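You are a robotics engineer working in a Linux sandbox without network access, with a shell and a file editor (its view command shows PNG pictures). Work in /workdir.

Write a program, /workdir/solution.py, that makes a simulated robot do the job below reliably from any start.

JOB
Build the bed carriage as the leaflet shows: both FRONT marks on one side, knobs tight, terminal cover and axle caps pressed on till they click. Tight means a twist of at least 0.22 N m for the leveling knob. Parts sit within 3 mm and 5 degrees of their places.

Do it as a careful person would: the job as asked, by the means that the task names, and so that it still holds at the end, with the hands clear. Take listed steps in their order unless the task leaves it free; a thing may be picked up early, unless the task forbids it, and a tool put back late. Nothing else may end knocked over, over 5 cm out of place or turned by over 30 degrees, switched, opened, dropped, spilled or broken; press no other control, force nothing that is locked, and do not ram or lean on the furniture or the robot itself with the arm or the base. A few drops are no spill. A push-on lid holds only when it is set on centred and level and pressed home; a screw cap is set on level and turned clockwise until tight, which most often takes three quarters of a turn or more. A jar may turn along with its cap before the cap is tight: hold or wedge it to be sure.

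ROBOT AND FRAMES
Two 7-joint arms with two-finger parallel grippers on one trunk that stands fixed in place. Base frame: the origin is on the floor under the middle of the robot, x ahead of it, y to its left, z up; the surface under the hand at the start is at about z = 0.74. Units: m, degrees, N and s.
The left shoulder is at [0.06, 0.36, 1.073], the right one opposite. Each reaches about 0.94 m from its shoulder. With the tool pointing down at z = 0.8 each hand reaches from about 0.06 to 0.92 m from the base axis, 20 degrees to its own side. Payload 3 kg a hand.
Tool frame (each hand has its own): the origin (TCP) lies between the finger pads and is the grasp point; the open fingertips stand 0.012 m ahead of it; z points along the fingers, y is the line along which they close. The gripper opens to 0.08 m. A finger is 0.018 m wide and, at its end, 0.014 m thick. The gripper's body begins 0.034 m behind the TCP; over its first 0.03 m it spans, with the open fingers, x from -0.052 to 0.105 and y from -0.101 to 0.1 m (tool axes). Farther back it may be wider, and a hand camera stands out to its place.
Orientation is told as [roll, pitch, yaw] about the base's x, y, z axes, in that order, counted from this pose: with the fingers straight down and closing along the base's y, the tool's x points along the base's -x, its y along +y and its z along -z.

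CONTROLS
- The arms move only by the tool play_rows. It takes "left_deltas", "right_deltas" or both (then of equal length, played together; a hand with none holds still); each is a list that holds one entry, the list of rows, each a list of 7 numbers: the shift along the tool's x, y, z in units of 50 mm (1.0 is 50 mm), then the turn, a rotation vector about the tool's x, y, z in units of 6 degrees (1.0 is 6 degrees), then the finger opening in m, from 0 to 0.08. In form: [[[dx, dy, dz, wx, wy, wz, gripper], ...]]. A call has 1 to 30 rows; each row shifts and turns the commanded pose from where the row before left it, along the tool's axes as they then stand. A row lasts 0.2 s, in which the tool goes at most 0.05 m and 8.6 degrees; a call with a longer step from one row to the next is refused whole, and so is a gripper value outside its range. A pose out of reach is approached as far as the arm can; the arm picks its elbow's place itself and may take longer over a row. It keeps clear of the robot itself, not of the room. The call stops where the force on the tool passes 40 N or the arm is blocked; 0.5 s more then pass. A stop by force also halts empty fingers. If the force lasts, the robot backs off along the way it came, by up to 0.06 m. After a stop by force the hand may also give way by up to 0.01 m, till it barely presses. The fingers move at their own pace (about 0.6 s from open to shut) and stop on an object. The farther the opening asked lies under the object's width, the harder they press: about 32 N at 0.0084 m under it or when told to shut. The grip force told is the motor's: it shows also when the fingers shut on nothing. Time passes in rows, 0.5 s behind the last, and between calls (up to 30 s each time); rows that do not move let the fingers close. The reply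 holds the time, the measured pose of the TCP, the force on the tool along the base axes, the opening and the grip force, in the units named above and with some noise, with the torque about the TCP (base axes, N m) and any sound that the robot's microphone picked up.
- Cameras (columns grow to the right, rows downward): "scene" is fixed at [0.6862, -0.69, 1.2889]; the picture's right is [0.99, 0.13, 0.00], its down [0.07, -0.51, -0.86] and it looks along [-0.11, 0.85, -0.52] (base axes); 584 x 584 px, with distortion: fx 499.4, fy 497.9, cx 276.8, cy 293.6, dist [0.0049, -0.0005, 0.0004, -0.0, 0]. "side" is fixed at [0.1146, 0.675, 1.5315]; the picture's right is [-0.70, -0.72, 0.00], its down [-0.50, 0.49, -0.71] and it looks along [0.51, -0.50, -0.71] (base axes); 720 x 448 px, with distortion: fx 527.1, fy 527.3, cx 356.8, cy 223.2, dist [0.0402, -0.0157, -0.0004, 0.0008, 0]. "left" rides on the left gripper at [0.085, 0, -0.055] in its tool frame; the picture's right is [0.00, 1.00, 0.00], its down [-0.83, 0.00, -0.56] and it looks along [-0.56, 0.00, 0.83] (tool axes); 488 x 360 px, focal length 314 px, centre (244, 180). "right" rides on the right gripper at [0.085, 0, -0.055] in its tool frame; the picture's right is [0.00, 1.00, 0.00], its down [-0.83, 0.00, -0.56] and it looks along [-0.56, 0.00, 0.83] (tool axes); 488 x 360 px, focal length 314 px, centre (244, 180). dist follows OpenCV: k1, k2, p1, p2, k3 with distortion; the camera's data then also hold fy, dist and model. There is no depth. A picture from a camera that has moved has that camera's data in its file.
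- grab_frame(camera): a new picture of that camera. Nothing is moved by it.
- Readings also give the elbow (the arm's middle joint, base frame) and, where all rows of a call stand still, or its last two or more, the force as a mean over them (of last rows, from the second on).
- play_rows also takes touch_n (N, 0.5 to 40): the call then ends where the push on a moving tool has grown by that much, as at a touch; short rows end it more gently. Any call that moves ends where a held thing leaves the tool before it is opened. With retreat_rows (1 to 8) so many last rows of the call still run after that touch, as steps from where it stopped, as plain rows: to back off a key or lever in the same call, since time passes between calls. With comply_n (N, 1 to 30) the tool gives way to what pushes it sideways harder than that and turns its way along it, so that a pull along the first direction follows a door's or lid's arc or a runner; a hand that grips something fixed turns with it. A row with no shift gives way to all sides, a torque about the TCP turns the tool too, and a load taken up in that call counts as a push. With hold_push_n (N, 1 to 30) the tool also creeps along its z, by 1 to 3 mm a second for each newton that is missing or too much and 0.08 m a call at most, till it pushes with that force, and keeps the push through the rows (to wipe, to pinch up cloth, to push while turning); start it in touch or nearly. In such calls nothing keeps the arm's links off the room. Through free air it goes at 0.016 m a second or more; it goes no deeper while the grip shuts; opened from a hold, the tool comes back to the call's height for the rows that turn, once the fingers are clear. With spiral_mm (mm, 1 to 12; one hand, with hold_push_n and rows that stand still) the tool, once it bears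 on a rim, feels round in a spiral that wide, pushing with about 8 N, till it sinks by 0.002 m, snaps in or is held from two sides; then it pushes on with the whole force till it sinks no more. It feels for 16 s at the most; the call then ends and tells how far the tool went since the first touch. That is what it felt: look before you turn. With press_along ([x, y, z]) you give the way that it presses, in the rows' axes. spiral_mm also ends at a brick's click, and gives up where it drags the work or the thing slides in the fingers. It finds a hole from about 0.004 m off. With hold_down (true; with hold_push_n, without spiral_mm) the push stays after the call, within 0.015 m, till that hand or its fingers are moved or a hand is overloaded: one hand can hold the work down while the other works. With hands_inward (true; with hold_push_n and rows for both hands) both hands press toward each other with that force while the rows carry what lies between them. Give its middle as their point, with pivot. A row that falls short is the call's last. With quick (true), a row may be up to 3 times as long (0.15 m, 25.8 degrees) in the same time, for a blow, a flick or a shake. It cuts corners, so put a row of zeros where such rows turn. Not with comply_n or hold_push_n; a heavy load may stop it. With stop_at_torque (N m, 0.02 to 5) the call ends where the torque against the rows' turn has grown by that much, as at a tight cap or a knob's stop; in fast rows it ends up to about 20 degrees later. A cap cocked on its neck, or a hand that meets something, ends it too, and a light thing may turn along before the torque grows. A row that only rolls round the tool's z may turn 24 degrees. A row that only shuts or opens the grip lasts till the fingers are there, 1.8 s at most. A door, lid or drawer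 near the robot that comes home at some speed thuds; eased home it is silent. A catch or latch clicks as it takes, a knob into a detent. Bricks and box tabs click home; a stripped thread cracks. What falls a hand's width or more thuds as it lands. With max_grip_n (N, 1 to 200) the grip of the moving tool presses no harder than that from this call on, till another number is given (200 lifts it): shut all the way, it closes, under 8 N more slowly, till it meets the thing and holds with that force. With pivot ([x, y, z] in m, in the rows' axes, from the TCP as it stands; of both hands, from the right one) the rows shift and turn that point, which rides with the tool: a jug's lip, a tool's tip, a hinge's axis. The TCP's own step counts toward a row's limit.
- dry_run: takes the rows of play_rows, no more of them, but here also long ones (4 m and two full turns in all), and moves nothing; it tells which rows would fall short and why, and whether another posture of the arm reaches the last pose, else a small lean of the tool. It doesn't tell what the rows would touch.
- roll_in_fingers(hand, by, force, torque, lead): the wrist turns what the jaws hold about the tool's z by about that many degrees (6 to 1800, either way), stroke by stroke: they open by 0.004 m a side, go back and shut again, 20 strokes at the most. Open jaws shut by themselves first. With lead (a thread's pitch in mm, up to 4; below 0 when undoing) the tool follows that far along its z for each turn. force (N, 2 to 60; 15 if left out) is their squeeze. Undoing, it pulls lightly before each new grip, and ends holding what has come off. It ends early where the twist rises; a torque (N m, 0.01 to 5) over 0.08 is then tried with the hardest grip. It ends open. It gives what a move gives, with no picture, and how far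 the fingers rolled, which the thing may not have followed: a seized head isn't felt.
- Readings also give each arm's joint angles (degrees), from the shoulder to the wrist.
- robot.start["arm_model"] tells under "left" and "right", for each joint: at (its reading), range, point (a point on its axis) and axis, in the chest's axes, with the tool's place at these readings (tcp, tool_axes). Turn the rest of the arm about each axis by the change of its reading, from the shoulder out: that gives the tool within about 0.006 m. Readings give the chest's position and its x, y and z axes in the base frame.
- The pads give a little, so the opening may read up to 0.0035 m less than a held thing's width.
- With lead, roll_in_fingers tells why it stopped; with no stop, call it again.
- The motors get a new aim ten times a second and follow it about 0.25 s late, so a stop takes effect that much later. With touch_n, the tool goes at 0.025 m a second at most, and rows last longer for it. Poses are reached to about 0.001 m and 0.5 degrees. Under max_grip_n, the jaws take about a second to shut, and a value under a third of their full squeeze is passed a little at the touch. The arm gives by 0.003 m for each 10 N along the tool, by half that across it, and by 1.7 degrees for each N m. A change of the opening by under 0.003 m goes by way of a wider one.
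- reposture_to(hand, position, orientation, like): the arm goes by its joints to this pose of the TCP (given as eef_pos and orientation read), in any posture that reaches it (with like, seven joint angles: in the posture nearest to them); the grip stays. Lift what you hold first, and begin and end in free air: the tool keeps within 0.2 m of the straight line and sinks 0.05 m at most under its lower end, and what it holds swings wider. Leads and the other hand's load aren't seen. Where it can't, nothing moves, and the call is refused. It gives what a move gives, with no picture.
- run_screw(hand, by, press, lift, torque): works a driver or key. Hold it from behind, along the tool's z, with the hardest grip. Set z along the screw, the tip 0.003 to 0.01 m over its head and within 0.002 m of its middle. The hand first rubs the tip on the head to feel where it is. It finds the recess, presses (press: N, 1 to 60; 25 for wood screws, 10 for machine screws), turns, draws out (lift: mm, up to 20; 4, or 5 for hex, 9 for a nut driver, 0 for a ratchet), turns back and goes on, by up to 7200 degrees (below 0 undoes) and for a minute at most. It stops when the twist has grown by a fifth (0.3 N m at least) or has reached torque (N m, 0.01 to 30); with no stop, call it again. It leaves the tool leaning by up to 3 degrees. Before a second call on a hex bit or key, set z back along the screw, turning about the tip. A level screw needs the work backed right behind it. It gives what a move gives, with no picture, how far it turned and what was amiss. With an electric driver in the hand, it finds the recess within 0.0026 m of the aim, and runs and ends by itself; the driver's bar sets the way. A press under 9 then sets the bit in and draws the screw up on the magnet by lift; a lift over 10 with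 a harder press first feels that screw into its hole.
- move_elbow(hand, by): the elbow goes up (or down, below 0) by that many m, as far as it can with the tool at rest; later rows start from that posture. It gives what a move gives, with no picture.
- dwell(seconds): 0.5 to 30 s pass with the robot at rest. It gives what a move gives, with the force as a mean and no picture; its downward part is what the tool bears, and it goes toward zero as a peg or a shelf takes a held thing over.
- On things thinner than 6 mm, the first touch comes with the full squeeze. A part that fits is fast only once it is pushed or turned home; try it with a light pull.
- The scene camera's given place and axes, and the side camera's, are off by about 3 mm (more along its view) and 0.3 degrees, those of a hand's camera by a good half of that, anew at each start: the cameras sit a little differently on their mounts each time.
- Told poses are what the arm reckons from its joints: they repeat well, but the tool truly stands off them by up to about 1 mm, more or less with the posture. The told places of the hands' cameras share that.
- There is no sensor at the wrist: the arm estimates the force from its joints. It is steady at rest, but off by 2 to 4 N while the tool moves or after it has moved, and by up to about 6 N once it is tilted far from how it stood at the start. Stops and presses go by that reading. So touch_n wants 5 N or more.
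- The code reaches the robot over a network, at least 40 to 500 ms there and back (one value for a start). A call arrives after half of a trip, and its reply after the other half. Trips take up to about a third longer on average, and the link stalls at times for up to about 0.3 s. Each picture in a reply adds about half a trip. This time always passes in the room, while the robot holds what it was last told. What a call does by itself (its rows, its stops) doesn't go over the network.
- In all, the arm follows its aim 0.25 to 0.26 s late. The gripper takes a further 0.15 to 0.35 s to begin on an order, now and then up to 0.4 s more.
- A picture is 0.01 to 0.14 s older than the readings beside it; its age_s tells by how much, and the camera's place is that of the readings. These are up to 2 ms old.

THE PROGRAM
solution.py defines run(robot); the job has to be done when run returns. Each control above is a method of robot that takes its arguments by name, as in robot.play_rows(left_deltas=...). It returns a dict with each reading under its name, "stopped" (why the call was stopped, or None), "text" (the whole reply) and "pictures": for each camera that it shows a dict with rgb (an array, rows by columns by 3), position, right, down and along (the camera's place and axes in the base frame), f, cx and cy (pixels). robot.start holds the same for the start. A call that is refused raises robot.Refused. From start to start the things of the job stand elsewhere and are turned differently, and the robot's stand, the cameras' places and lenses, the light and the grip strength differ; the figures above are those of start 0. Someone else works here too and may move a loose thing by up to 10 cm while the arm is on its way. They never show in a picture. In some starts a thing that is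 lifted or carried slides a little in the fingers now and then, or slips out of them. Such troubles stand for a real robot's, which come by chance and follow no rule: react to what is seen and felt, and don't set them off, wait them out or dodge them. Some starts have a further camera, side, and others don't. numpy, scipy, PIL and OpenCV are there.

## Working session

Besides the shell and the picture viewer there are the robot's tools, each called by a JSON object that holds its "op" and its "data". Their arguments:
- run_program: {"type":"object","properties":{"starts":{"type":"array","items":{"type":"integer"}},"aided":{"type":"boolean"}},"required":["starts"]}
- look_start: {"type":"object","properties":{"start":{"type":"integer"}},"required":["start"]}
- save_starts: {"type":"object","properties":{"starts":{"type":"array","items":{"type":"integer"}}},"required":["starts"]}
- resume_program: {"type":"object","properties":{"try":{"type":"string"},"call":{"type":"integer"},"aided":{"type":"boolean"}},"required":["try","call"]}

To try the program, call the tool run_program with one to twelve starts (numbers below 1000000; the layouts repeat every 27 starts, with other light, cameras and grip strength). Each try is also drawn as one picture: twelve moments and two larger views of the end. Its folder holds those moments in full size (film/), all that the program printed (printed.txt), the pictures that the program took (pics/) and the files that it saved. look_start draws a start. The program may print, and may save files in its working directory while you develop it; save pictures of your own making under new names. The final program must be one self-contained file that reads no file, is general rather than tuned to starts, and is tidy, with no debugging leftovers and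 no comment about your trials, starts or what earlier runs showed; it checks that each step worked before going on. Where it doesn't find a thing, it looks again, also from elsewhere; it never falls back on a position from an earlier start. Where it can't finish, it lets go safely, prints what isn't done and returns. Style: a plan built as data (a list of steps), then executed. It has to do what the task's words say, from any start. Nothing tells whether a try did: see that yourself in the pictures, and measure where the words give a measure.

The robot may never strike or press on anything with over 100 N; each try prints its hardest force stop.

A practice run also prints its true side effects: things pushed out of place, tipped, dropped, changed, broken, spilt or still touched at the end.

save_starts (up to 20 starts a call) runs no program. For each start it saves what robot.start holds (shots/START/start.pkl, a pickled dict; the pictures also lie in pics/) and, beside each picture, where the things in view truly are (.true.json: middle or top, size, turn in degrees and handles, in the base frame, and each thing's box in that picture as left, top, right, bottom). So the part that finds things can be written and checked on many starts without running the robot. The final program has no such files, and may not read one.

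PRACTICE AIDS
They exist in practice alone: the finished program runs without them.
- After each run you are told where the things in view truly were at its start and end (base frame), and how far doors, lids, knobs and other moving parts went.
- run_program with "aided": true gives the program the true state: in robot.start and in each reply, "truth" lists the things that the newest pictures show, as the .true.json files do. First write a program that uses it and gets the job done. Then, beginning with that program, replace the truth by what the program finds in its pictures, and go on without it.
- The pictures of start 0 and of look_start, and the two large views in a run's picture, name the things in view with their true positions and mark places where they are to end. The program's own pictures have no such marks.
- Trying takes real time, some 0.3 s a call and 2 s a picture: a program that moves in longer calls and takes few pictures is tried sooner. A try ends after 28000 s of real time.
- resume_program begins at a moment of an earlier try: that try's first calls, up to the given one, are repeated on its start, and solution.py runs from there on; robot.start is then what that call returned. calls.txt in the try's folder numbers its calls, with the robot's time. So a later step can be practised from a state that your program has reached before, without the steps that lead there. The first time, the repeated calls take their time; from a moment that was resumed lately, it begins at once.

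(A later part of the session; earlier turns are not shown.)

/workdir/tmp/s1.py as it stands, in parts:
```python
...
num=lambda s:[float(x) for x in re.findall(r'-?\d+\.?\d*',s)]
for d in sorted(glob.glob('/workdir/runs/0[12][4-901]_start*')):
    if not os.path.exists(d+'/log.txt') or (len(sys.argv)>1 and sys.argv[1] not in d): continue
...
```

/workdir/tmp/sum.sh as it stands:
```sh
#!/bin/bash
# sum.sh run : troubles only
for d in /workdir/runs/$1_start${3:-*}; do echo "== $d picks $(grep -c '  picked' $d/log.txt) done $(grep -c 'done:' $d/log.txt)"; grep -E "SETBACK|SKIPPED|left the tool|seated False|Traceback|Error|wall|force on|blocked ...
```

{"op": "run_program", "data": {"starts": [137,36,72,55,59,61,54,74,42,136,115,127], "aided": true}}

```text
start 137: the program ran to its end; ended at 495 s after 277 calls; force stops 0; side effects: none; picture: runs/022_start137/film.png
truly, at the start (base frame, m): silicone spacer middle [0.511, 0.036, 0.749], turned 136.0 degrees; silicone spacer middle [0.825, 0.124, 0.749], turned -143.0 degrees; silicone spacer middle [0.552, 0.216, 0.749], turned 0.0 degrees; silicone spacer middle [0.583, 0.173, 0.749], turned -20.0 degrees; carriage plate middle [0.676, 0.372, 0.764], turned 113.0 degrees; guide wheel middle [0.558, -0.205, 0.745], turned -41.0 degrees; guide wheel middle [0.537, -0.019, 0.745], turned -139.0 degrees; guide wheel middle [0.784, -0.175, 0.745], turned -81.0 degrees; terminal cover middle [0.52, 0.099, 0.747], turned -108.0 degrees; leveling knob middle [0.504, -0.178, 0.747], turned -90.0 degrees; leveling knob middle [0.659, -0.261, 0.747], turned -86.0 degrees; leveling knob middle [0.512, -0.097, 0.747], turned -116.0 degrees; leveling knob middle [0.648, -0.199, 0.747], turned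 -121.0 degrees; axle cap middle [0.818, -0.066, 0.747], turned -63.0 degrees; axle cap middle [0.74, -0.168, 0.747], turned 107.0 degrees; axle cap middle [0.689, -0.328, 0.747], turned -112.0 degrees
truly, at the end (base frame, m): silicone spacer middle [0.721, -0.057, 0.762], turned 141.0 degrees; silicone spacer middle [0.598, 0.079, 0.762], turned -158.0 degrees; silicone spacer middle [0.597, -0.057, 0.762], turned -16.0 degrees; silicone spacer middle [0.721, 0.078, 0.762], turned 69.0 degrees; carriage plate middle [0.659, 0.011, 0.785], turned -90.0 degrees; guide wheel middle [0.659, -0.009, 0.786], turned -26.0 degrees; guide wheel middle [0.632, 0.031, 0.786], turned -123.0 degrees; guide wheel middle [0.686, 0.031, 0.786], turned -66.0 degrees; terminal cover middle [0.729, 0.01, 0.76], turned -91.0 degrees; leveling knob middle [0.722, -0.058, 0.788], turned -75.0 degrees; leveling knob middle [0.598, -0.058, 0.788], turned -54.0 degrees; leveling knob middle [0.722, 0.078, 0.788], turned -101.0 degrees; leveling knob middle [0.598, 0.078, 0.788], turned -156.0 degrees; axle cap middle [0.632, 0.031, 0.799], turned -63.0 degrees; axle cap middle [0.659, -0.009, 0.799], turned 92.0 degrees; axle cap middle [0.686, 0.031, 0.799], turned -82.0 degrees

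start 36: the program ran to its end; ended at 678 s after 388 calls; force stops 0; side effects: none; picture: runs/022_start36/film.png
truly, at the start (base frame, m): silicone spacer middle [0.797, 0.102, 0.749], turned -133.0 degrees; silicone spacer middle [0.604, 0.043, 0.749], turned -147.0 degrees; silicone spacer middle [0.65, 0.165, 0.749], turned 141.0 degrees; silicone spacer middle [0.643, 0.018, 0.749], turned -148.0 degrees; carriage plate middle [0.746, 0.301, 0.769], turned -59.0 degrees; guide wheel middle [0.859, -0.402, 0.745], turned -58.0 degrees; guide wheel middle [0.613, -0.064, 0.745], turned -57.0 degrees; guide wheel middle [0.595, -0.361, 0.745], turned 32.0 degrees; terminal cover middle [0.716, 0.113, 0.747], turned 176.0 degrees; leveling knob middle [0.602, -0.138, 0.747], turned -92.0 degrees; leveling knob middle [0.641, -0.271, 0.747], turned -75.0 degrees; leveling knob middle [0.717, -0.215, 0.747], turned -75.0 degrees; leveling knob middle [0.76, -0.287, 0.747], turned -109.0 degrees; axle cap middle [0.904, -0.194, 0.747], turned -180.0 degrees; axle cap middle [0.863, -0.228, 0.747], turned -96.0 degrees; axle cap middle [0.893, -0.302, 0.747], turned -93.0 degrees
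truly, at the end (base frame, m): silicone spacer middle [0.823, 0.028, 0.762], turned -148.0 degrees; silicone spacer middle [0.698, 0.028, 0.762], turned 17.0 degrees; silicone spacer middle [0.823, -0.109, 0.762], turned 112.0 degrees; silicone spacer middle [0.699, -0.108, 0.762], turned -102.0 degrees; carriage plate middle [0.76, -0.041, 0.785], turned -90.0 degrees; guide wheel middle [0.733, -0.021, 0.786], turned -57.0 degrees; guide wheel middle [0.787, -0.021, 0.786], turned -70.0 degrees; guide wheel middle [0.76, -0.061, 0.786], turned 49.0 degrees; terminal cover middle [0.829, -0.04, 0.76], turned 90.0 degrees; leveling knob middle [0.822, 0.028, 0.788], turned -61.0 degrees; leveling knob middle [0.698, -0.108, 0.788], turned -75.0 degrees; leveling knob middle [0.698, 0.028, 0.788], turned 66.0 degrees; leveling knob middle [0.822, -0.108, 0.788], turned -113.0 degrees; axle cap middle [0.733, -0.021, 0.799], turned 98.0 degrees; axle cap middle [0.787, -0.021, 0.799], turned -82.0 degrees; axle cap middle [0.76, -0.061, 0.799], turned -62.0 degrees

start 72: the program ran to its end; ended at 457 s after 250 calls; force stops 0; side effects: none; picture: runs/022_start72/film.png
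truly, at the start (base frame, m): silicone spacer middle [0.5, 0.136, 0.749], turned -36.0 degrees; silicone spacer middle [0.773, 0.168, 0.749], turned 86.0 degrees; silicone spacer middle [0.578, 0.524, 0.749], turned 64.0 degrees; silicone spacer middle [0.53, 0.408, 0.749], turned -75.0 degrees; carriage plate middle [0.742, 0.282, 0.772], turned 10.0 degrees; guide wheel middle [0.615, 0.214, 0.745], turned 147.0 degrees; guide wheel middle [0.817, -0.172, 0.745], turned 25.0 degrees; guide wheel middle [0.776, -0.22, 0.745], turned 173.0 degrees; terminal cover middle [0.503, 0.213, 0.747], turned -80.0 degrees; leveling knob middle [0.495, -0.045, 0.747], turned -90.0 degrees; leveling knob middle [0.511, -0.1, 0.747], turned 13.0 degrees; leveling knob middle [0.632, -0.108, 0.747], turned 153.0 degrees; leveling knob middle [0.554, -0.223, 0.747], turned -89.0 degrees; axle cap middle [0.769, -0.139, 0.747], turned -112.0 degrees; axle cap middle [0.651, -0.22, 0.747], turned -108.0 degrees; axle cap middle [0.648, -0.17, 0.747], turned -52.0 degrees
truly, at the end (base frame, m): silicone spacer middle [0.723, 0.129, 0.762], turned -21.0 degrees; silicone spacer middle [0.598, 0.128, 0.762], turned 27.0 degrees; silicone spacer middle [0.723, -0.007, 0.762], turned 18.0 degrees; silicone spacer middle [0.598, -0.008, 0.762], turned -105.0 degrees; carriage plate middle [0.661, 0.061, 0.785], turned -90.0 degrees; guide wheel middle [0.688, 0.081, 0.786], turned 176.0 degrees; guide wheel middle [0.661, 0.041, 0.786], turned 40.0 degrees; guide wheel middle [0.634, 0.081, 0.786], turned 132.0 degrees; terminal cover middle [0.729, 0.06, 0.76], turned -90.0 degrees; leveling knob middle [0.598, -0.008, 0.788], turned -75.0 degrees; leveling knob middle [0.722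, -0.008, 0.788], turned 29.0 degrees; leveling knob middle [0.722, 0.128, 0.788], turned -176.0 degrees; leveling knob middle [0.598, 0.128, 0.788], turned -75.0 degrees; axle cap middle [0.688, 0.081, 0.799], turned -112.0 degrees; axle cap middle [0.634, 0.081, 0.799], turned -93.0 degrees; axle cap middle [0.661, 0.041, 0.799], turned -37.0 degrees

start 55: the program ran to its end; ended at 543 s after 260 calls; force stops 0; side effects: none; picture: runs/022_start55/film.png
truly, at the start (base frame, m): silicone spacer middle [0.628, 0.064, 0.749], turned -39.0 degrees; silicone spacer middle [0.493, 0.041, 0.749], turned -113.0 degrees; silicone spacer middle [0.43, -0.146, 0.749], turned -87.0 degrees; silicone spacer middle [0.5, 0.317, 0.749], turned 169.0 degrees; carriage plate middle [0.579, 0.235, 0.77], turned 44.0 degrees; guide wheel middle [0.623, -0.408, 0.745], turned -27.0 degrees; guide wheel middle [0.484, -0.068, 0.745], turned 140.0 degrees; guide wheel middle [0.542, -0.475, 0.745], turned -120.0 degrees; terminal cover middle [0.455, -0.019, 0.747], turned -24.0 degrees; leveling knob middle [0.467, -0.194, 0.747], turned -106.0 degrees; leveling knob middle [0.469, -0.362, 0.747], turned -118.0 degrees; leveling knob middle [0.544, -0.265, 0.747], turned -73.0 degrees; leveling knob middle [0.553, -0.363, 0.747], turned -118.0 degrees; axle cap middle [0.62, -0.31, 0.747], turned -59.0 degrees; axle cap middle [0.636, -0.228, 0.747], turned -74.0 degrees; axle cap middle [0.736, -0.369, 0.747], turned -74.0 degrees
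truly, at the end (base frame, m): silicone spacer middle [0.672, -0.022, 0.762], turned -39.0 degrees; silicone spacer middle [0.673, -0.158, 0.762], turned -142.0 degrees; silicone spacer middle [0.548, -0.158, 0.762], turned -102.0 degrees; silicone spacer middle [0.548, -0.022, 0.762], turned 141.0 degrees; carriage plate middle [0.61, -0.089, 0.785], turned -90.0 degrees; guide wheel middle [0.638, -0.069, 0.786], turned 19.0 degrees; guide wheel middle [0.583, -0.069, 0.786], turned 96.0 degrees; guide wheel middle [0.61, -0.109, 0.786], turned -60.0 degrees; terminal cover middle [0.679, -0.09, 0.76], turned -90.0 degrees; leveling knob middle [0.548, -0.158, 0.788], turned -105.0 degrees; leveling knob middle [0.548, -0.022, 0.788], turned -88.0 degrees; leveling knob middle [0.672, -0.022, 0.788], turned -58.0 degrees; leveling knob middle [0.672, -0.158, 0.788], turned -101.0 degrees; axle cap middle [0.61, -0.109, 0.799], turned -104.0 degrees; axle cap middle [0.637, -0.069, 0.799], turned -89.0 degrees; axle cap middle [0.583, -0.069, 0.799], turned -149.0 degrees

start 59: the program ran to its end; ended at 555 s after 327 calls; force stops 0; side effects: none; picture: runs/022_start59/film.png
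truly, at the start (base frame, m): silicone spacer middle [0.499, 0.335, 0.749], turned -96.0 degrees; silicone spacer middle [0.789, 0.198, 0.749], turned 149.0 degrees; silicone spacer middle [0.493, 0.454, 0.749], turned 29.0 degrees; silicone spacer middle [0.683, 0.477, 0.749], turned 147.0 degrees; carriage plate middle [0.649, 0.342, 0.772], turned 26.0 degrees; guide wheel middle [0.512, 0.218, 0.745], turned -24.0 degrees; guide wheel middle [0.514, -0.038, 0.745], turned -112.0 degrees; guide wheel middle [0.683, -0.336, 0.745], turned -123.0 degrees; terminal cover middle [0.511, 0.155, 0.747], turned 93.0 degrees; leveling knob middle [0.523, -0.134, 0.747], turned -74.0 degrees; leveling knob middle [0.519, -0.197, 0.747], turned -89.0 degrees; leveling knob middle [0.582, -0.086, 0.747], turned -80.0 degrees; leveling knob middle [0.678, -0.244, 0.747], turned 94.0 degrees; axle cap middle [0.675, -0.142, 0.747], turned -115.0 degrees; axle cap middle [0.624, -0.155, 0.747], turned -105.0 degrees; axle cap middle [0.713, -0.198, 0.747], turned -81.0 degrees
truly, at the end (base frame, m): silicone spacer middle [0.597, -0.007, 0.762], turned -128.0 degrees; silicone spacer middle [0.722, 0.129, 0.762], turned 149.0 degrees; silicone spacer middle [0.597, 0.129, 0.762], turned -18.0 degrees; silicone spacer middle [0.721, -0.008, 0.762], turned 103.0 degrees; carriage plate middle [0.66, 0.061, 0.785], turned -90.0 degrees; guide wheel middle [0.66, 0.041, 0.786], turned -40.0 degrees; guide wheel middle [0.687, 0.082, 0.786], turned -108.0 degrees; guide wheel middle [0.633, 0.081, 0.786], turned -124.0 degrees; terminal cover middle [0.729, 0.06, 0.76], turned 90.0 degrees; leveling knob middle [0.722, -0.008, 0.788], turned -59.0 degrees; leveling knob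 middle [0.598, 0.128, 0.788], turned -70.0 degrees; leveling knob middle [0.722, 0.128, 0.788], turned -50.0 degrees; leveling knob middle [0.598, -0.008, 0.788], turned 109.0 degrees; axle cap middle [0.687, 0.081, 0.799], turned -40.0 degrees; axle cap middle [0.66, 0.041, 0.799], turned -28.0 degrees; axle cap middle [0.633, 0.081, 0.799], turned 8.0 degrees

start 61: the program ran to its end; ended at 507 s after 298 calls; force stops 0; side effects: none; picture: runs/022_start61/film.png
truly, at the start (base frame, m): silicone spacer middle [0.631, 0.144, 0.749], turned -8.0 degrees; silicone spacer middle [0.712, 0.096, 0.749], turned 145.0 degrees; silicone spacer middle [0.545, 0.357, 0.749], turned -117.0 degrees; silicone spacer middle [0.454, 0.063, 0.749], turned -29.0 degrees; carriage plate middle [0.509, 0.302, 0.767], turned -172.0 degrees; guide wheel middle [0.661, -0.389, 0.745], turned 168.0 degrees; guide wheel middle [0.736, -0.087, 0.745], turned -116.0 degrees; guide wheel middle [0.757, -0.302, 0.745], turned 5.0 degrees; terminal cover middle [0.48, 0.12, 0.747], turned -90.0 degrees; leveling knob middle [0.485, -0.225, 0.747], turned -90.0 degrees; leveling knob middle [0.485, -0.295, 0.747], turned -90.0 degrees; leveling knob middle [0.555, -0.225, 0.747], turned -90.0 degrees; leveling knob middle [0.555, -0.295, 0.747], turned -90.0 degrees; axle cap middle [0.685, -0.21, 0.747], turned -90.0 degrees; axle cap middle [0.667, -0.287, 0.747], turned 105.0 degrees; axle cap middle [0.685, -0.33, 0.747], turned -90.0 degrees
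truly, at the end (base frame, m): silicone spacer middle [0.672, -0.107, 0.762], turned -7.0 degrees; silicone spacer middle [0.671, 0.029, 0.762], turned 144.0 degrees; silicone spacer middle [0.548, 0.029, 0.762], turned -147.0 degrees; silicone spacer middle [0.547, -0.107, 0.762], turned -44.0 degrees; carriage plate middle [0.609, -0.039, 0.785], turned -90.0 degrees; guide wheel middle [0.609, -0.059, 0.786], turned 167.0 degrees; guide wheel middle [0.582, -0.019, 0.786], turned -101.0 degrees; guide wheel middle [0.636, -0.019, 0.786], turned 23.0 degrees; terminal cover middle [0.679, -0.04, 0.76], turned -90.0 degrees; leveling knob middle [0.672, -0.108, 0.788], turned -75.0 degrees; leveling knob middle [0.548, 0.028, 0.788], turned -74.0 degrees; leveling knob middle [0.672, 0.028, 0.788], turned -75.0 degrees; leveling knob middle [0.548, -0.108, 0.788], turned -60.0 degrees; axle cap middle [0.582, -0.019, 0.799], turned -105.0 degrees; axle cap middle [0.636, -0.019, 0.799], turned 120.0 degrees; axle cap middle [0.609, -0.059, 0.799], turned -90.0 degrees

start 54: the program ran to its end; ended at 713 s after 394 calls; force stops 0; side effects: none; picture: runs/022_start54/film.png
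truly, at the start (base frame, m): silicone spacer middle [0.753, 0.239, 0.749], turned 87.0 degrees; silicone spacer middle [0.797, 0.241, 0.749], turned -135.0 degrees; silicone spacer middle [0.629, 0.594, 0.749], turned 165.0 degrees; carriage plate middle [0.679, 0.487, 0.767], turned 43.0 degrees; guide wheel middle [0.794, 0.039, 0.745], turned -63.0 degrees; guide wheel middle [0.689, -0.263, 0.745], turned 87.0 degrees; guide wheel middle [0.511, 0.08, 0.745], turned 117.0 degrees; terminal cover middle [0.678, 0.271, 0.747], turned 21.0 degrees; leveling knob middle [0.542, -0.084, 0.747], turned -101.0 degrees; leveling knob middle [0.527, -0.191, 0.747], turned -110.0 degrees; leveling knob middle [0.653, -0.035, 0.747], turned 169.0 degrees; leveling knob middle [0.605, -0.154, 0.747], turned -169.0 degrees; axle cap middle [0.605, -0.064, 0.747], turned -61.0 degrees; axle cap middle [0.702, -0.058, 0.747], turned -74.0 degrees; axle cap middle [0.789, -0.177, 0.747], turned -118.0 degrees; heated bed middle [0.66, 0.11, 0.768], turned -90.0 degrees
truly, at the end (base frame, m): silicone spacer middle [0.722, 0.042, 0.762], turned 64.0 degrees; silicone spacer middle [0.722, 0.179, 0.762], turned -151.0 degrees; silicone spacer middle [0.598, 0.042, 0.762], turned 143.0 degrees; carriage plate middle [0.66, 0.11, 0.785], turned -90.0 degrees; guide wheel middle [0.633, 0.13, 0.786], turned -77.0 degrees; guide wheel middle [0.66, 0.09, 0.786], turned 117.0 degrees; guide wheel middle [0.687, 0.13, 0.786], turned 146.0 degrees; leveling knob middle [0.722, 0.042, 0.788], turned -86.0 degrees; leveling knob middle [0.598, 0.042, 0.788], turned -94.0 degrees; leveling knob middle [0.722, 0.178, 0.788], turned 171.0 degrees; leveling knob middle [0.598,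 0.178, 0.788], turned 67.0 degrees; axle cap middle [0.687, 0.13, 0.799], turned -45.0 degrees; axle cap middle [0.661, 0.09, 0.799], turned -59.0 degrees; axle cap middle [0.633, 0.13, 0.799], turned -88.0 degrees

start 74: the program ran to its end; ended at 396 s after 221 calls; force stops 0; side effects: none; picture: runs/022_start74/film.png
truly, at the start (base frame, m): silicone spacer middle [0.617, 0.269, 0.749], turned 164.0 degrees; silicone spacer middle [0.656, 0.39, 0.749], turned 85.0 degrees; silicone spacer middle [0.63, 0.445, 0.749], turned 150.0 degrees; silicone spacer middle [0.839, 0.17, 0.749], turned 173.0 degrees; carriage plate middle [0.721, 0.51, 0.754], turned 167.0 degrees; guide wheel middle [0.716, -0.296, 0.745], turned -71.0 degrees; guide wheel middle [0.581, -0.108, 0.745], turned -134.0 degrees; guide wheel middle [0.796, -0.287, 0.745], turned 102.0 degrees; terminal cover middle [0.627, -0.024, 0.747], turned 9.0 degrees; leveling knob middle [0.65, -0.129, 0.747], turned -83.0 degrees; leveling knob middle [0.631, -0.294, 0.747], turned -82.0 degrees; leveling knob middle [0.784, -0.224, 0.747], turned -98.0 degrees; leveling knob middle [0.704, -0.213, 0.747], turned 66.0 degrees; axle cap middle [0.837, -0.14, 0.747], turned -119.0 degrees; axle cap middle [0.74, -0.141, 0.747], turned -110.0 degrees; axle cap middle [0.804, -0.177, 0.747], turned -112.0 degrees
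truly, at the end (base frame, m): silicone spacer middle [0.822, -0.058, 0.762], turned -31.0 degrees; silicone spacer middle [0.698, -0.058, 0.762], turned 53.0 degrees; silicone spacer middle [0.698, 0.078, 0.762], turned 120.0 degrees; silicone spacer middle [0.822, 0.078, 0.762], turned 172.0 degrees; carriage plate middle [0.759, 0.01, 0.785], turned -90.0 degrees; guide wheel middle [0.732, 0.03, 0.786], turned -54.0 degrees; guide wheel middle [0.786, 0.03, 0.786], turned -117.0 degrees; guide wheel middle [0.759, -0.01, 0.786], turned 135.0 degrees; terminal cover middle [0.829, 0.01, 0.76], turned 90.0 degrees; leveling knob middle [0.822, 0.078, 0.788], turned -21.0 degrees; leveling knob middle [0.698, 0.078, 0.788], turned -67.0 degrees; leveling knob middle [0.822, -0.058, 0.788], turned -99.0 degrees; leveling knob middle [0.698, -0.058, 0.788], turned 81.0 degrees; axle cap middle [0.732, 0.03, 0.799], turned -135.0 degrees; axle cap middle [0.759, -0.01, 0.799], turned -65.0 degrees; axle cap middle [0.786, 0.03, 0.799], turned -98.0 degrees

start 42: the program ran to its end; ended at 437 s after 246 calls; force stops 0; side effects: none; picture: runs/022_start42/film.png
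truly, at the start (base frame, m): silicone spacer middle [0.65, -0.073, 0.749], turned -81.0 degrees; silicone spacer middle [0.699, 0.433, 0.749], turned 144.0 degrees; silicone spacer middle [0.633, 0.266, 0.749], turned 144.0 degrees; silicone spacer middle [0.81, 0.43, 0.749], turned 129.0 degrees; carriage plate middle [0.742, 0.284, 0.772], turned -106.0 degrees; guide wheel middle [0.672, -0.269, 0.745], turned -180.0 degrees; guide wheel middle [0.6, 0.111, 0.745], turned -151.0 degrees; guide wheel middle [0.782, -0.109, 0.745], turned 153.0 degrees; terminal cover middle [0.687, 0.214, 0.747], turned 69.0 degrees; leveling knob middle [0.6, -0.032, 0.747], turned -99.0 degrees; leveling knob middle [0.64, -0.139, 0.747], turned -110.0 degrees; leveling knob middle [0.718, -0.124, 0.747], turned -95.0 degrees; leveling knob middle [0.774, -0.246, 0.747], turned -122.0 degrees; axle cap middle [0.779, -0.069, 0.747], turned -84.0 degrees; axle cap middle [0.834, -0.094, 0.747], turned -147.0 degrees; axle cap middle [0.825, -0.141, 0.747], turned -59.0 degrees
truly, at the end (base frame, m): silicone spacer middle [0.823, -0.008, 0.762], turned -95.0 degrees; silicone spacer middle [0.699, 0.128, 0.762], turned 130.0 degrees; silicone spacer middle [0.699, -0.008, 0.762], turned 129.0 degrees; silicone spacer middle [0.823, 0.128, 0.762], turned 115.0 degrees; carriage plate middle [0.76, 0.059, 0.785], turned -90.0 degrees; guide wheel middle [0.76, 0.039, 0.786], turned -149.0 degrees; guide wheel middle [0.787, 0.079, 0.786], turned -121.0 degrees; guide wheel middle [0.733, 0.078, 0.786], turned 124.0 degrees; terminal cover middle [0.829, 0.059, 0.76], turned 90.0 degrees; leveling knob middle [0.822, 0.127, 0.788], turned -84.0 degrees; leveling knob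 middle [0.698, -0.009, 0.788], turned -94.0 degrees; leveling knob middle [0.822, -0.009, 0.788], turned -80.0 degrees; leveling knob middle [0.698, 0.127, 0.788], turned -92.0 degrees; axle cap middle [0.76, 0.039, 0.799], turned -99.0 degrees; axle cap middle [0.733, 0.079, 0.799], turned -117.0 degrees; axle cap middle [0.787, 0.079, 0.799], turned -44.0 degrees

start 136: the program ran to its end; ended at 401 s after 224 calls; force stops 0; side effects: none; picture: runs/022_start136/film.png
truly, at the start (base frame, m): silicone spacer middle [0.628, 0.064, 0.749], turned -39.0 degrees; silicone spacer middle [0.493, 0.041, 0.749], turned -113.0 degrees; silicone spacer middle [0.43, -0.146, 0.749], turned -87.0 degrees; silicone spacer middle [0.5, 0.317, 0.749], turned 169.0 degrees; carriage plate middle [0.579, 0.235, 0.77], turned 44.0 degrees; guide wheel middle [0.623, -0.407, 0.745], turned -27.0 degrees; guide wheel middle [0.484, -0.068, 0.745], turned 140.0 degrees; guide wheel middle [0.542, -0.475, 0.745], turned -120.0 degrees; terminal cover middle [0.455, -0.019, 0.747], turned -24.0 degrees; leveling knob middle [0.467, -0.194, 0.747], turned -106.0 degrees; leveling knob middle [0.469, -0.362, 0.747], turned -118.0 degrees; leveling knob middle [0.544, -0.264, 0.747], turned -73.0 degrees; leveling knob middle [0.553, -0.363, 0.747], turned -118.0 degrees; axle cap middle [0.62, -0.31, 0.747], turned -59.0 degrees; axle cap middle [0.636, -0.228, 0.747], turned -74.0 degrees; axle cap middle [0.736, -0.369, 0.747], turned -74.0 degrees
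truly, at the end (base frame, m): silicone spacer middle [0.672, -0.021, 0.762], turned -39.0 degrees; silicone spacer middle [0.672, -0.157, 0.762], turned -138.0 degrees; silicone spacer middle [0.547, -0.158, 0.762], turned -102.0 degrees; silicone spacer middle [0.548, -0.021, 0.762], turned 139.0 degrees; carriage plate middle [0.609, -0.089, 0.785], turned -90.0 degrees; guide wheel middle [0.636, -0.069, 0.786], turned 4.0 degrees; guide wheel middle [0.582, -0.069, 0.786], turned -167.0 degrees; guide wheel middle [0.609, -0.109, 0.786], turned -75.0 degrees; terminal cover middle [0.679, -0.09, 0.76], turned -90.0 degrees; leveling knob middle [0.548, -0.158, 0.788], turned -105.0 degrees; leveling knob middle [0.548, -0.022, 0.788], turned -87.0 degrees; leveling knob middle [0.672, -0.158, 0.788], turned -73.0 degrees; leveling knob middle [0.672, -0.022, 0.788], turned -88.0 degrees; axle cap middle [0.609, -0.109, 0.799], turned -45.0 degrees; axle cap middle [0.636, -0.069, 0.799], turned -60.0 degrees; axle cap middle [0.582, -0.069, 0.799], turned -119.0 degrees

start 115: the program ran to its end; ended at 586 s after 341 calls; force stops 0; side effects: none; picture: runs/022_start115/film.png
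truly, at the start (base frame, m): silicone spacer middle [0.631, 0.144, 0.749], turned -8.0 degrees; silicone spacer middle [0.712, 0.096, 0.749], turned 145.0 degrees; silicone spacer middle [0.545, 0.357, 0.749], turned -117.0 degrees; silicone spacer middle [0.454, 0.063, 0.749], turned -29.0 degrees; carriage plate middle [0.509, 0.302, 0.767], turned -172.0 degrees; guide wheel middle [0.661, -0.389, 0.745], turned 168.0 degrees; guide wheel middle [0.736, -0.087, 0.745], turned -116.0 degrees; guide wheel middle [0.757, -0.302, 0.745], turned 5.0 degrees; terminal cover middle [0.48, 0.12, 0.747], turned -90.0 degrees; leveling knob middle [0.485, -0.225, 0.747], turned -90.0 degrees; leveling knob middle [0.485, -0.295, 0.747], turned -90.0 degrees; leveling knob middle [0.555, -0.225, 0.747], turned -90.0 degrees; leveling knob middle [0.555, -0.295, 0.747], turned -90.0 degrees; axle cap middle [0.685, -0.21, 0.747], turned -90.0 degrees; axle cap middle [0.667, -0.287, 0.747], turned 105.0 degrees; axle cap middle [0.685, -0.33, 0.747], turned -90.0 degrees
truly, at the end (base frame, m): silicone spacer middle [0.672, 0.029, 0.762], turned -23.0 degrees; silicone spacer middle [0.548, -0.107, 0.762], turned 113.0 degrees; silicone spacer middle [0.548, 0.029, 0.762], turned -147.0 degrees; silicone spacer middle [0.672, -0.107, 0.762], turned -45.0 degrees; carriage plate middle [0.61, -0.039, 0.785], turned -90.0 degrees; guide wheel middle [0.583, -0.02, 0.786], turned -163.0 degrees; guide wheel middle [0.637, -0.02, 0.786], turned -116.0 degrees; guide wheel middle [0.61, -0.06, 0.786], turned 35.0 degrees; terminal cover middle [0.679, -0.04, 0.76], turned -91.0 degrees; leveling knob middle [0.672, -0.108, 0.788], turned -75.0 degrees; leveling knob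 middle [0.548, 0.028, 0.788], turned 72.0 degrees; leveling knob middle [0.672, 0.028, 0.788], turned -75.0 degrees; leveling knob middle [0.548, -0.108, 0.788], turned -60.0 degrees; axle cap middle [0.583, -0.019, 0.799], turned -105.0 degrees; axle cap middle [0.637, -0.019, 0.799], turned 120.0 degrees; axle cap middle [0.61, -0.059, 0.799], turned -60.0 degrees

start 127: the program ran to its end; ended at 745 s after 392 calls; force stops 0; side effects: none; picture: runs/022_start127/film.png
truly, at the start (base frame, m): silicone spacer middle [0.565, 0.122, 0.749], turned 76.0 degrees; silicone spacer middle [0.65, 0.36, 0.749], turned -137.0 degrees; silicone spacer middle [0.74, 0.06, 0.749], turned -18.0 degrees; silicone spacer middle [0.631, 0.412, 0.749], turned 169.0 degrees; carriage plate middle [0.658, 0.321, 0.772], turned 73.0 degrees; guide wheel middle [0.702, -0.16, 0.745], turned 23.0 degrees; guide wheel middle [0.647, -0.177, 0.745], turned -88.0 degrees; guide wheel middle [0.747, -0.239, 0.745], turned 28.0 degrees; terminal cover middle [0.489, 0.114, 0.747], turned -96.0 degrees; leveling knob middle [0.468, -0.155, 0.747], turned -64.0 degrees; leveling knob middle [0.497, -0.255, 0.747], turned -77.0 degrees; leveling knob middle [0.595, -0.231, 0.747], turned -114.0 degrees; leveling knob middle [0.603, -0.34, 0.747], turned -82.0 degrees; axle cap middle [0.653, -0.238, 0.747], turned -94.0 degrees; axle cap middle [0.702, -0.269, 0.747], turned -125.0 degrees; axle cap middle [0.665, -0.371, 0.747], turned -98.0 degrees
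truly, at the end (base frame, m): silicone spacer middle [0.548, -0.107, 0.762], turned 178.0 degrees; silicone spacer middle [0.672, 0.028, 0.762], turned -19.0 degrees; silicone spacer middle [0.548, 0.029, 0.762], turned 139.0 degrees; carriage plate middle [0.609, -0.041, 0.785], turned -90.0 degrees; guide wheel middle [0.582, -0.021, 0.786], turned 111.0 degrees; guide wheel middle [0.609, -0.06, 0.786], turned 2.0 degrees; guide wheel middle [0.636, -0.021, 0.786], turned 45.0 degrees; terminal cover middle [0.679, -0.04, 0.76], turned -90.0 degrees; leveling knob middle [0.672, 0.028, 0.788], turned -65.0 degrees; leveling knob middle [0.548, -0.108, 0.788], turned -63.0 degrees; leveling knob middle [0.548, 0.028, 0.788], turned -47.0 degrees; leveling knob middle [0.672, -0.108, 0.788], turned -78.0 degrees; axle cap middle [0.636, -0.021, 0.799], turned -79.0 degrees; axle cap middle [0.609, -0.061, 0.799], turned -110.0 degrees; axle cap middle [0.582, -0.021, 0.799], turned -54.0 degrees; stock carton middle [1.015, -0.54, 0.795], turned -86.0 degrees
```

```bash
cd /workdir/tmp && sed -i "s/0\[12\]\[4-901\]_start/0[12][0-9]_start/" s1.py && python3 s1.py 022; ./sum.sh 022 130 | grep -v "SET DOWN\|JOINTS" | head -90
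```

```text
022_start115 knob lean -0>-0 row 7 / 14 ncalls 1 hand x 44 y 89 z 94 o 0.0355 > 0.0257 | along x -5 along y -44 z 747 tilt 180
022_start115 knob lean -25>55 row 19 / 19 ncalls 1 hand x 116 y -27 z 47 o 0.0348 > 0.0211 | along x 92 along y 10 z 747 tilt 180
022_start127 knob lean -0>-0 row 8 / 8 ncalls 1 hand x 88 y 84 z 94 o 0.0359 > 0.0255 | along x 5 along y -78 z 747 tilt 180
022_start127 knob lean -0>-0 row 7 / 12 ncalls 1 hand x 76 y 41 z 94 o 0.0359 > 0.02 | along x 1 along y 19 z 747 tilt 0
022_start127 knob lean -0>-0 row 7 / 12 ncalls 1 hand x 28 y 86 z 94 o 0.0355 > 0.0278 | along x -2 along y -10 z 747 tilt 0
022_start136 spacer lean -0>-0 row 1 / 1 ncalls 12 hand x -128 y 48 z 22 o 0.0158 > 0.0156 | 
022_start137 spacer lean -0>-0 row 9 / 9 ncalls 1 hand x 159 y -56 z 80 o 0.0156 > 0.0 | along x 87 along y 3 z 749 tilt 180
022_start137 knob lean -0>-0 row 9 / 9 ncalls 1 hand x -13 y 150 z 73 o 0.0355 > 0.0266 | along x -2 along y 81 z 747 tilt 0
022_start137 knob lean -0>-0 row 1 / 1 ncalls 12 hand x -11 y -168 z 14 o 0.0355 > 0.0235 | 
/022_start36 spacer lean -10>-10 row 9 / 12 ncalls 1 hand x 60 y -129 z 95 o 0.0152 > 0.0066 | along x 28 along y -57 z 756 tilt 88
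/022_start36 knob lean -10>-10 row 8 / 10 ncalls 1 hand x 36 y 105 z 94 o 0.0356 > 0.0215 | along x -4 along y 30 z 747 tilt 0
/022_start36 knob lean -0>-0 row 11 / 12 ncalls 1 hand x 121 y 141 z 96 o 0.0356 > 0.0191 | 
/022_start54 knob lean -0>-0 row 8 / 10 ncalls 1 hand x -79 y 75 z 95 o 0.036 > 0.0263 | along x -4 along y 47 z 747 tilt 180
/022_start54 knob lean -25>55 row 1 / 1 ncalls 19 hand x -14 y 83 z 4 o 0.0356 > 0.0356 | along x -16 along y 79 z 747 tilt 0
/022_start55 plate lean -1>-0 row 1 / 1 ncalls 19 hand x 335 y -372 z -0 o 0.0538 > 0.0355 | 
/022_start55 knob lean -0>-0 row 7 / 11 ncalls 1 hand x 54 y 92 z 94 o 0.0355 > 0.0214 | 
/022_start59 knob lean -0>-0 row 8 / 10 ncalls 1 hand x -50 y 124 z 95 o 0.0355 > 0.0248 | along x 1 along y -69 z 747 tilt 180
/022_start61 cover lean -0>-0 row 10 / 13 ncalls 1 hand x 127 y -105 z 94 o 0.031 > 0.0167 | along x 38 along y -28 z 747 tilt 0
/022_start61 wheel lean -0>-0 row 11 / 14 ncalls 1 hand x -80 y 189 z 94 o 0.0238 > 0.0193 | along x -32 along y 79 z 745 tilt 0
/022_start72 wheel lean -0>-0 row 13 / 13 ncalls 1 hand x -46 y 281 z 86 o 0.0236 > 0.0104 | along x -28 along y 179 z 745 tilt 0
/022_start74 knob lean -10>-10 row 1 / 1 ncalls 14 hand x 128 y 101 z 16 o 0.0355 > 0.0353 | 
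/022_start74 knob lean -0>-0 row 1 / 1 ncalls 12 hand x -92 y -60 z 15 o 0.0358 > 0.0355 | 
== /workdir/runs/022_start115 picks 21 done 24
[259 c159] r 14 {} [ 504.5 -198.7 834.3] [-0.2, 0.4, 19.1] F [-1.3, 1.6, -0.4] o 0.0257 ['row 7: the held thing left the tool; SYN
[259 c159] SETBACK mount the knob at (-62, 68): the knob left the fingers
[288 c181] I knob [ 493.3 -340.7 744.8] tilt 180 err [ 1.3 -0.7 0. ] tilt 180 foot 0.74
[305 c187] r 19 {} [ 548.3 -235.1 801.4] [0.8, 55.1, 0.5] F [-1.4, -0.8, -1.0] o 0.0211 ['row 19: the held thing left the tool; SY
[305 c187] SETBACK mount the knob at (-62, 68): the knob left the fingers
[344 c213] I knob [ 507.1 -249.7 744.8] tilt 180 err [ 1.1 -0.7 0. ] tilt 180 foot 0.74
[388 c231] I knob [ 542.7 -234.3 757.4] tilt 90 err [ 0.9 -0.3 -0.6] tilt 90 foot 0.734
[440 c251] I knob [ 538.3 -236.8 749.2] tilt 0 err [ 1.3 -0.8 0. ] tilt 0 foot 0.74
[586 c341] wall 908
== /workdir/runs/022_start127 picks 22 done 24
[55 c33] I spacer [631.4 412.1 749. ] tilt 0 err [0.4 0.1 0. ] tilt 0 foot 0.74
[142 c81] I spacer [631.5 412.1 749. ] tilt 0 err [0.5 0.1 0. ] tilt 0 foot 0.74
[284 c147] r 8 {} [ 658.1 -127.9 834.1] [0.0, 0.4, 15.0] F [-0.1, 2.1, -0.7] o 0.0255 ['row 8: the held thing left the tool; SYNC'
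[284 c147] SETBACK mount the knob at (62, -68): the knob left the fingers
[317 c170] I knob [ 620.4 -305.9 744.8] tilt 180 err [0.4 0.1 0. ] tilt 180 foot 0.74
[329 c176] r 12 {} [ 626.3 -258.8 834.5] [0.0, 0.0, 34.4] F [0.1, 0.1, 1.0] o 0.02 ['row 7: the held thing left the tool; SYNC']
[329 c176] SETBACK mount the knob at (62, -68): the knob left the fingers
[366 c201] I knob [ 589. -327.6 749.2] tilt 0 err [-0. -0.6 0. ] tilt 0 foot 0.74
[380 c207] I knob [ 620.6 -306. 744.8] tilt 180 err [0.6 0. 0. ] tilt 180 foot 0.74
[455 c246] I knob [ 536.8 -239.3 757.4] tilt 90 err [ 1. -0.2 -0.6] tilt 90 foot 0.737
[514 c268] I knob [ 533.7 -235.2 749.2] tilt 0 err [ 0.7 -0.2 0. ] tilt 0 foot 0.74
[528 c274] r 12 {} [ 538. -145.4 833.8] [-0.6, 0.3, 20.0] F [-0.6, -0.5, 0.8] o 0.0278 ['row 7: the held thing left the tool; SYNC
[528 c274] SETBACK mount the knob at (-62, 68): the knob left the fingers
[567 c299] I knob [ 534.9 -245.7 749.2] tilt 0 err [0.9 0.3 0. ] tilt 0 foot 0.74
[745 c392] wall 1136
== /workdir/runs/022_start136 picks 16 done 24
[64 c43] r 1 {} [492.3 41.3 761.7] [0.1, 0.0, 45.0] F [0.6, -0.8, 1.1] o 0.0156 ['row 1: the held thing left the tool; SYNC']
[401 c224] wall 819
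== /workdir/runs/022_start137 picks 18 done 24
[58 c34] l 9 {} [721.3 78.3 820.2] [0.0, 0.3, -14.9] F [-0.2, -0.4, 0.5] o 0.0 ['row 9: the held thing left the tool; SYNC']
[58 c34] SETBACK mount the spacer at (62, 68): the spacer left the fingers
[92 c56] I spacer [668. 155.3 749. ] tilt 0 err [-0. 1.3 0. ] tilt 180 foot 0.74
[281 c153] r 9 {} [596.6 -56.9 812.6] [0.0, 0.2, 30.0] F [0.7, -0.5, 0.2] o 0.0266 ['row 9: the held thing left the tool; SYNC']
[281 c153] SETBACK mount the knob at (-62, -68): the knob left the fingers
[313 c175] I knob [ 625.1 -119.7 749.2] tilt 0 err [0.1 1.3 0. ] tilt 0 foot 0.74
[371 c205] r 1 {} [ 784.7 -174.6 754.2] [-0.1, 0.1, 15.1] F [1.3, -0.6, 2.0] o 0.0235 ['row 1: the held thing left the tool; SYNC'
[495 c277] wall 837
== /workdir/runs/022_start36 picks 20 done 24
[28 c19] SETBACK mount the cover at (69, 0): the fingers did not shut on the cover
[61 c40] I cover [662.4 126.4 747. ] tilt 0 err [ 0.4 0.4 -0.1] tilt 0 foot 0.74
[135 c77] r 12 {} [719.5 -37.7 834.8] [0.2, -9.5, 21.8] F [0.6, -0.9, 0.1] o 0.0066 ['row 9: the held thing left the tool; SYNC']
[135 c77] SETBACK mount the spacer at (62, -68): the spacer left the fingers
[167 c99] I spacer [656.3 8.3 755.2] tilt 90 err [ 0.3 0.3 -0.8] tilt 88 foot 0.746
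[239 c131] SETBACK mount the spacer at (-62, 68): the fingers did not shut on the spacer
[269 c154] I spacer [628.9 7.3 747.9] tilt 90 err [-0.1 0.3 -0.1] tilt 90 foot 0.737
[324 c176] I spacer [638.7 166.5 749. ] tilt 0 err [0.7 0.5 0. ] tilt 0 foot 0.74
[406 c220] r 10 {} [ 795.1 -181.7 834. ] [-0.1, -9.5, 9.0] F [-1.2, 0.7, 0.1] o 0.0215 ['row 8: the held thing left the tool; SYNC
[406 c220] SETBACK mount the knob at (62, -68): the knob left the fingers
[435 c243] I knob [ 754.8 -255.9 749.2] tilt 0 err [-0.2 1.1 0. ] tilt 0 foot 0.74
[481 c273] r 12 {} [702.5 -30.3 835.7] [0.2, 0.4, 33.6] F [0.4, -0.2, 1.5] o 0.0191 ['row 11: the held thing left the tool; SYNC']
[481 c273] SETBACK mount the knob at (-62, 68): the knob left the fingers
[512 c296] I knob [ 741.2 -103.7 762.1] tilt 0 err [ 0.2 0.3 -0.1] tilt 0 foot 0.753
[678 c388] wall 1043
== /workdir/runs/022_start42 picks 16 done 24
[53 c32] SETBACK mount the spacer at (62, 68): the fingers did not shut on the spacer
[86 c54] I spacer [868.7 413.4 749. ] tilt 0 err [-0.3 0.4 0. ] tilt 0 foot 0.74
[437 c246] wall 715
== /workdir/runs/022_start54 picks 20 done 24
[70 c45] SETBACK mount the spacer at (62, -68): the fingers did not shut on the spacer
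[103 c67] I spacer [773.9 302.6 749. ] tilt 0 err [-0.1 0.6 0. ] tilt 0 foot 0.74
[122 c76] I spacer nothing err [ -0.9 -69.1 -13. ] tilt 0 foot 0.753
[139 c83] I spacer nothing err [ 10.3 -56.2 -13. ] tilt 0 foot 0.753
[206 c115] I spacer nothing err [-83. 368.4 -13. ] tilt 0 foot 0.753
[240 c136] I spacer nothing err [ 4.9 -63.6 -13. ] tilt 0 foot 0.753
[296 c165] I spacer [645.3 541.1 749. ] tilt 0 err [-0.7 0.1 0. ] tilt 0 foot 0.74
[395 c221] l 10 {} [601.3 -43.9 835. ] [0.3, -0.5, -36.6] F [0.0, 0.6, 0.0] o 0.0263 ['row 8: the held thing left the tool; SYNC']
[395 c221] SETBACK mount the knob at (-62, -68): the knob left the fingers
[432 c246] I knob [ 634.9 -117.4 744.8] tilt 180 err [ 0.9 -0.4 0. ] tilt 180 foot 0.74
[488 c273] I knob [ 558.9 -113.2 757.4] tilt 90 err [ 1.1 -0.2 -0.6] tilt 90 foot 0.737
[509 c282] l 1 {} [ 551.3 -111.3 758.2] [-0.1, -29.9, 2.1] F [1.5, -0.3, 2.4] o 0.0356 ['row 1: the held thing left the tool; SYNC
[538 c294] I knob [ 555.7 -115.3 749.2] tilt 0 err [ 0.7 -1.3 0. ] tilt 0 foot 0.74
[713 c394] wall 1146
== /workdir/runs/022_start55 picks 17 done 24
[230 c104] r 1 {} [ 543.4 -265.1 755.2] [0.1, 0.1, 15.0] F [-2.7, 1.3, -0.9] o 0.0355 ['row 1: the held thing left the tool; SYNC'
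[255 c117] r 11 {} [ 606.7 -270.6 833.9] [0.3, -0.1, 7.1] F [-3.0, 3.1, -1.4] o 0.0214 ['row 7: the held thing left the tool; SYNC
[255 c117] SETBACK mount the knob at (62, -68): the knob left the fingers
[295 c140] I knob [ 553.5 -364.7 749.2] tilt 0 err [0.5 0.3 0. ] tilt 0 foot 0.74
[543 c260] wall 921
== /workdir/runs/022_start59 picks 19 done 24
[213 c122] l 10 {} [569.5 -75.4 835. ] [-0.4, -0.2, -35.0] F [1.7, -0.7, 0.3] o 0.0248 ['row 8: the held thing left the tool; SYNC
[213 c122] SETBACK mount the knob at (-62, -68): the knob left the fingers
[307 c198] I knob [ 469.7 -248.1 744.8] tilt 180 err [-0.3 -0.1 0. ] tilt 180 foot 0.74
[346 c214] I knob [ 564.5 -140.3 757.4] tilt 90 err [-1.5 -1.5 -0.6] tilt 90 foot 0.737
[395 c235] I knob [ 564.8 -141.6 749.2] tilt 0 err [-1.2 -1.6 0. ] tilt 0 foot 0.74
[555 c327] wall 915
== /workdir/runs/022_start61 picks 19 done 24
[33 c22] r 13 {} [606.8 14.8 834.2] [-0.2, 0.3, 0.3] F [0.7, 0.3, -1.6] o 0.0167 ['row 10: the held thing left the tool; SYNC']
[33 c22] SETBACK mount the cover at (69, 0): the cover left the fingers
[64 c44] I cover [517.8 91.2 747. ] tilt 0 err [-0.2 -0.8 -0.1] tilt 0 foot 0.74
```

```bash
cd /workdir/tmp && for s in 61 72 74; do ./sum.sh 022 130 $s | grep -v "SET DOWN\|JOINTS"; done; grep -B6 -A1 "did not shut" ../runs/022_start36/log.txt | cut -c1-200 | head -40
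```

```text
== /workdir/runs/022_start61 picks 19 done 24
[33 c22] r 13 {} [606.8 14.8 834.2] [-0.2, 0.3, 0.3] F [0.7, 0.3, -1.6] o 0.0167 ['row 10: the held thing left the tool; SYNC']
[33 c22] SETBACK mount the cover at (69, 0): the cover left the fingers
[64 c44] I cover [517.8 91.2 747. ] tilt 0 err [-0.2 -0.8 -0.1] tilt 0 foot 0.74
[336 c198] r 14 {} [ 675.5 -113. 834.4] [-0.1, -0.2, 20.1] F [-1.2, 1.3, -0.4] o 0.0193 ['row 11: the held thing left the tool; SY
[336 c198] SETBACK mount the wheel at (27, 20): the wheel left the fingers
[368 c220] I wheel [ 722.6 -223.4 745. ] tilt 0 err [-0.4 -0.4 0. ] tilt 0 foot 0.74
[507 c298] wall 820
== /workdir/runs/022_start72 picks 17 done 24
[294 c160] r 13 {} [658.6 39.7 825.9] [-0.5, 0.1, 30.1] F [1.9, -0.8, 1.5] o 0.0104 ['row 13: the held thing left the tool; SYNC']
[294 c160] SETBACK mount the wheel at (0, -20): the wheel left the fingers
[330 c184] I wheel [701.7 -53.7 745. ] tilt 0 err [-0.3 0.3 0. ] tilt 0 foot 0.74
[457 c250] wall 796
== /workdir/runs/022_start74 picks 16 done 24
[196 c108] r 1 {} [ 780.9 -225.5 756.3] [0.0, -10.0, 15.2] F [-0.3, -2.8, 0.3] o 0.0353 ['row 1: the held thing left the tool; SYN
[234 c133] r 1 {} [ 630.1 -296. 755.4] [0.0, 0.0, 15.2] F [-0.4, -0.4, -0.9] o 0.0355 ['row 1: the held thing left the tool; SYNC'
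[396 c221] wall 732
[13 c14] stock plate (746,298) | cover (716,112!) | spacer (649,165!) (796,100!) (603,43!) (642,18!) | knob (602,-137!) (641,-271!) (717,-215!) (760,-286!) | wheel (612,-63!) (860,-401!) (594,-361!) +
[13 c14] bed [759.4 -39.3 753. ] 0.09 stand (array([ 10., 252., -13.]), 0.0) leaflet (array([230.8, -35.1, -13. ]), 9.27) mounts [array([-0.5,  0.2,  1. ]), array([-0.3,  0.4, -0.1])]
[13 c14] done: survey the table
[23 c18]      r 8 {'touch_n': 8} [715.7 104.7 760.3] [-0.1, -9.9, 86.7] F [-1.5, 0.6, 0.0] o 0.0399 
[28 c19] SETBACK mount the terminal cover at (69, 0): the fingers did not shut on the terminal cover
[33 c23]    TRUTH new terminal cover [0.662, 0.126, 0.747] tilt 0
--
[224 c123]      r 3 {'hold_push_n': 10} [ 693.4 -109.8  774.2] [0.2, -0.6, 14.6] F [-1.6, 0.9, 0.1] o 0.0155 ['went: [0.0, -0.0007, -0.0007]', 'row 3: SANK; SYNC']
[224 c123]   on at [ 1.  -0.8 -0.5] click False
[226 c126]   bed local [759.8 -39.4 753. ] 0.36 0.97 
[226 c126]   seated True [78.2  6.4] err [-0.8  1.2  0. ] tilt 0 yaw -101.0 foot 0.753
[226 c126] done: mount the silicone spacer at (-62, -68)
[235 c130]      r 9 {'touch_n': 8} [652.8   5.2 767.8] [0.0, -0.1, 42.2] F [-1.1, -0.6, 3.6] o 0.0274 
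[239 c131] SETBACK mount the silicone spacer at (-62, 68): the fingers did not shut on the silicone spacer
[242 c134]    OFF AIM 2 right [-0.2  0.4  0.4] 0.0 [652.9   5.8 855.2] [ 0.2 -0.3 42.1] 0.608
```

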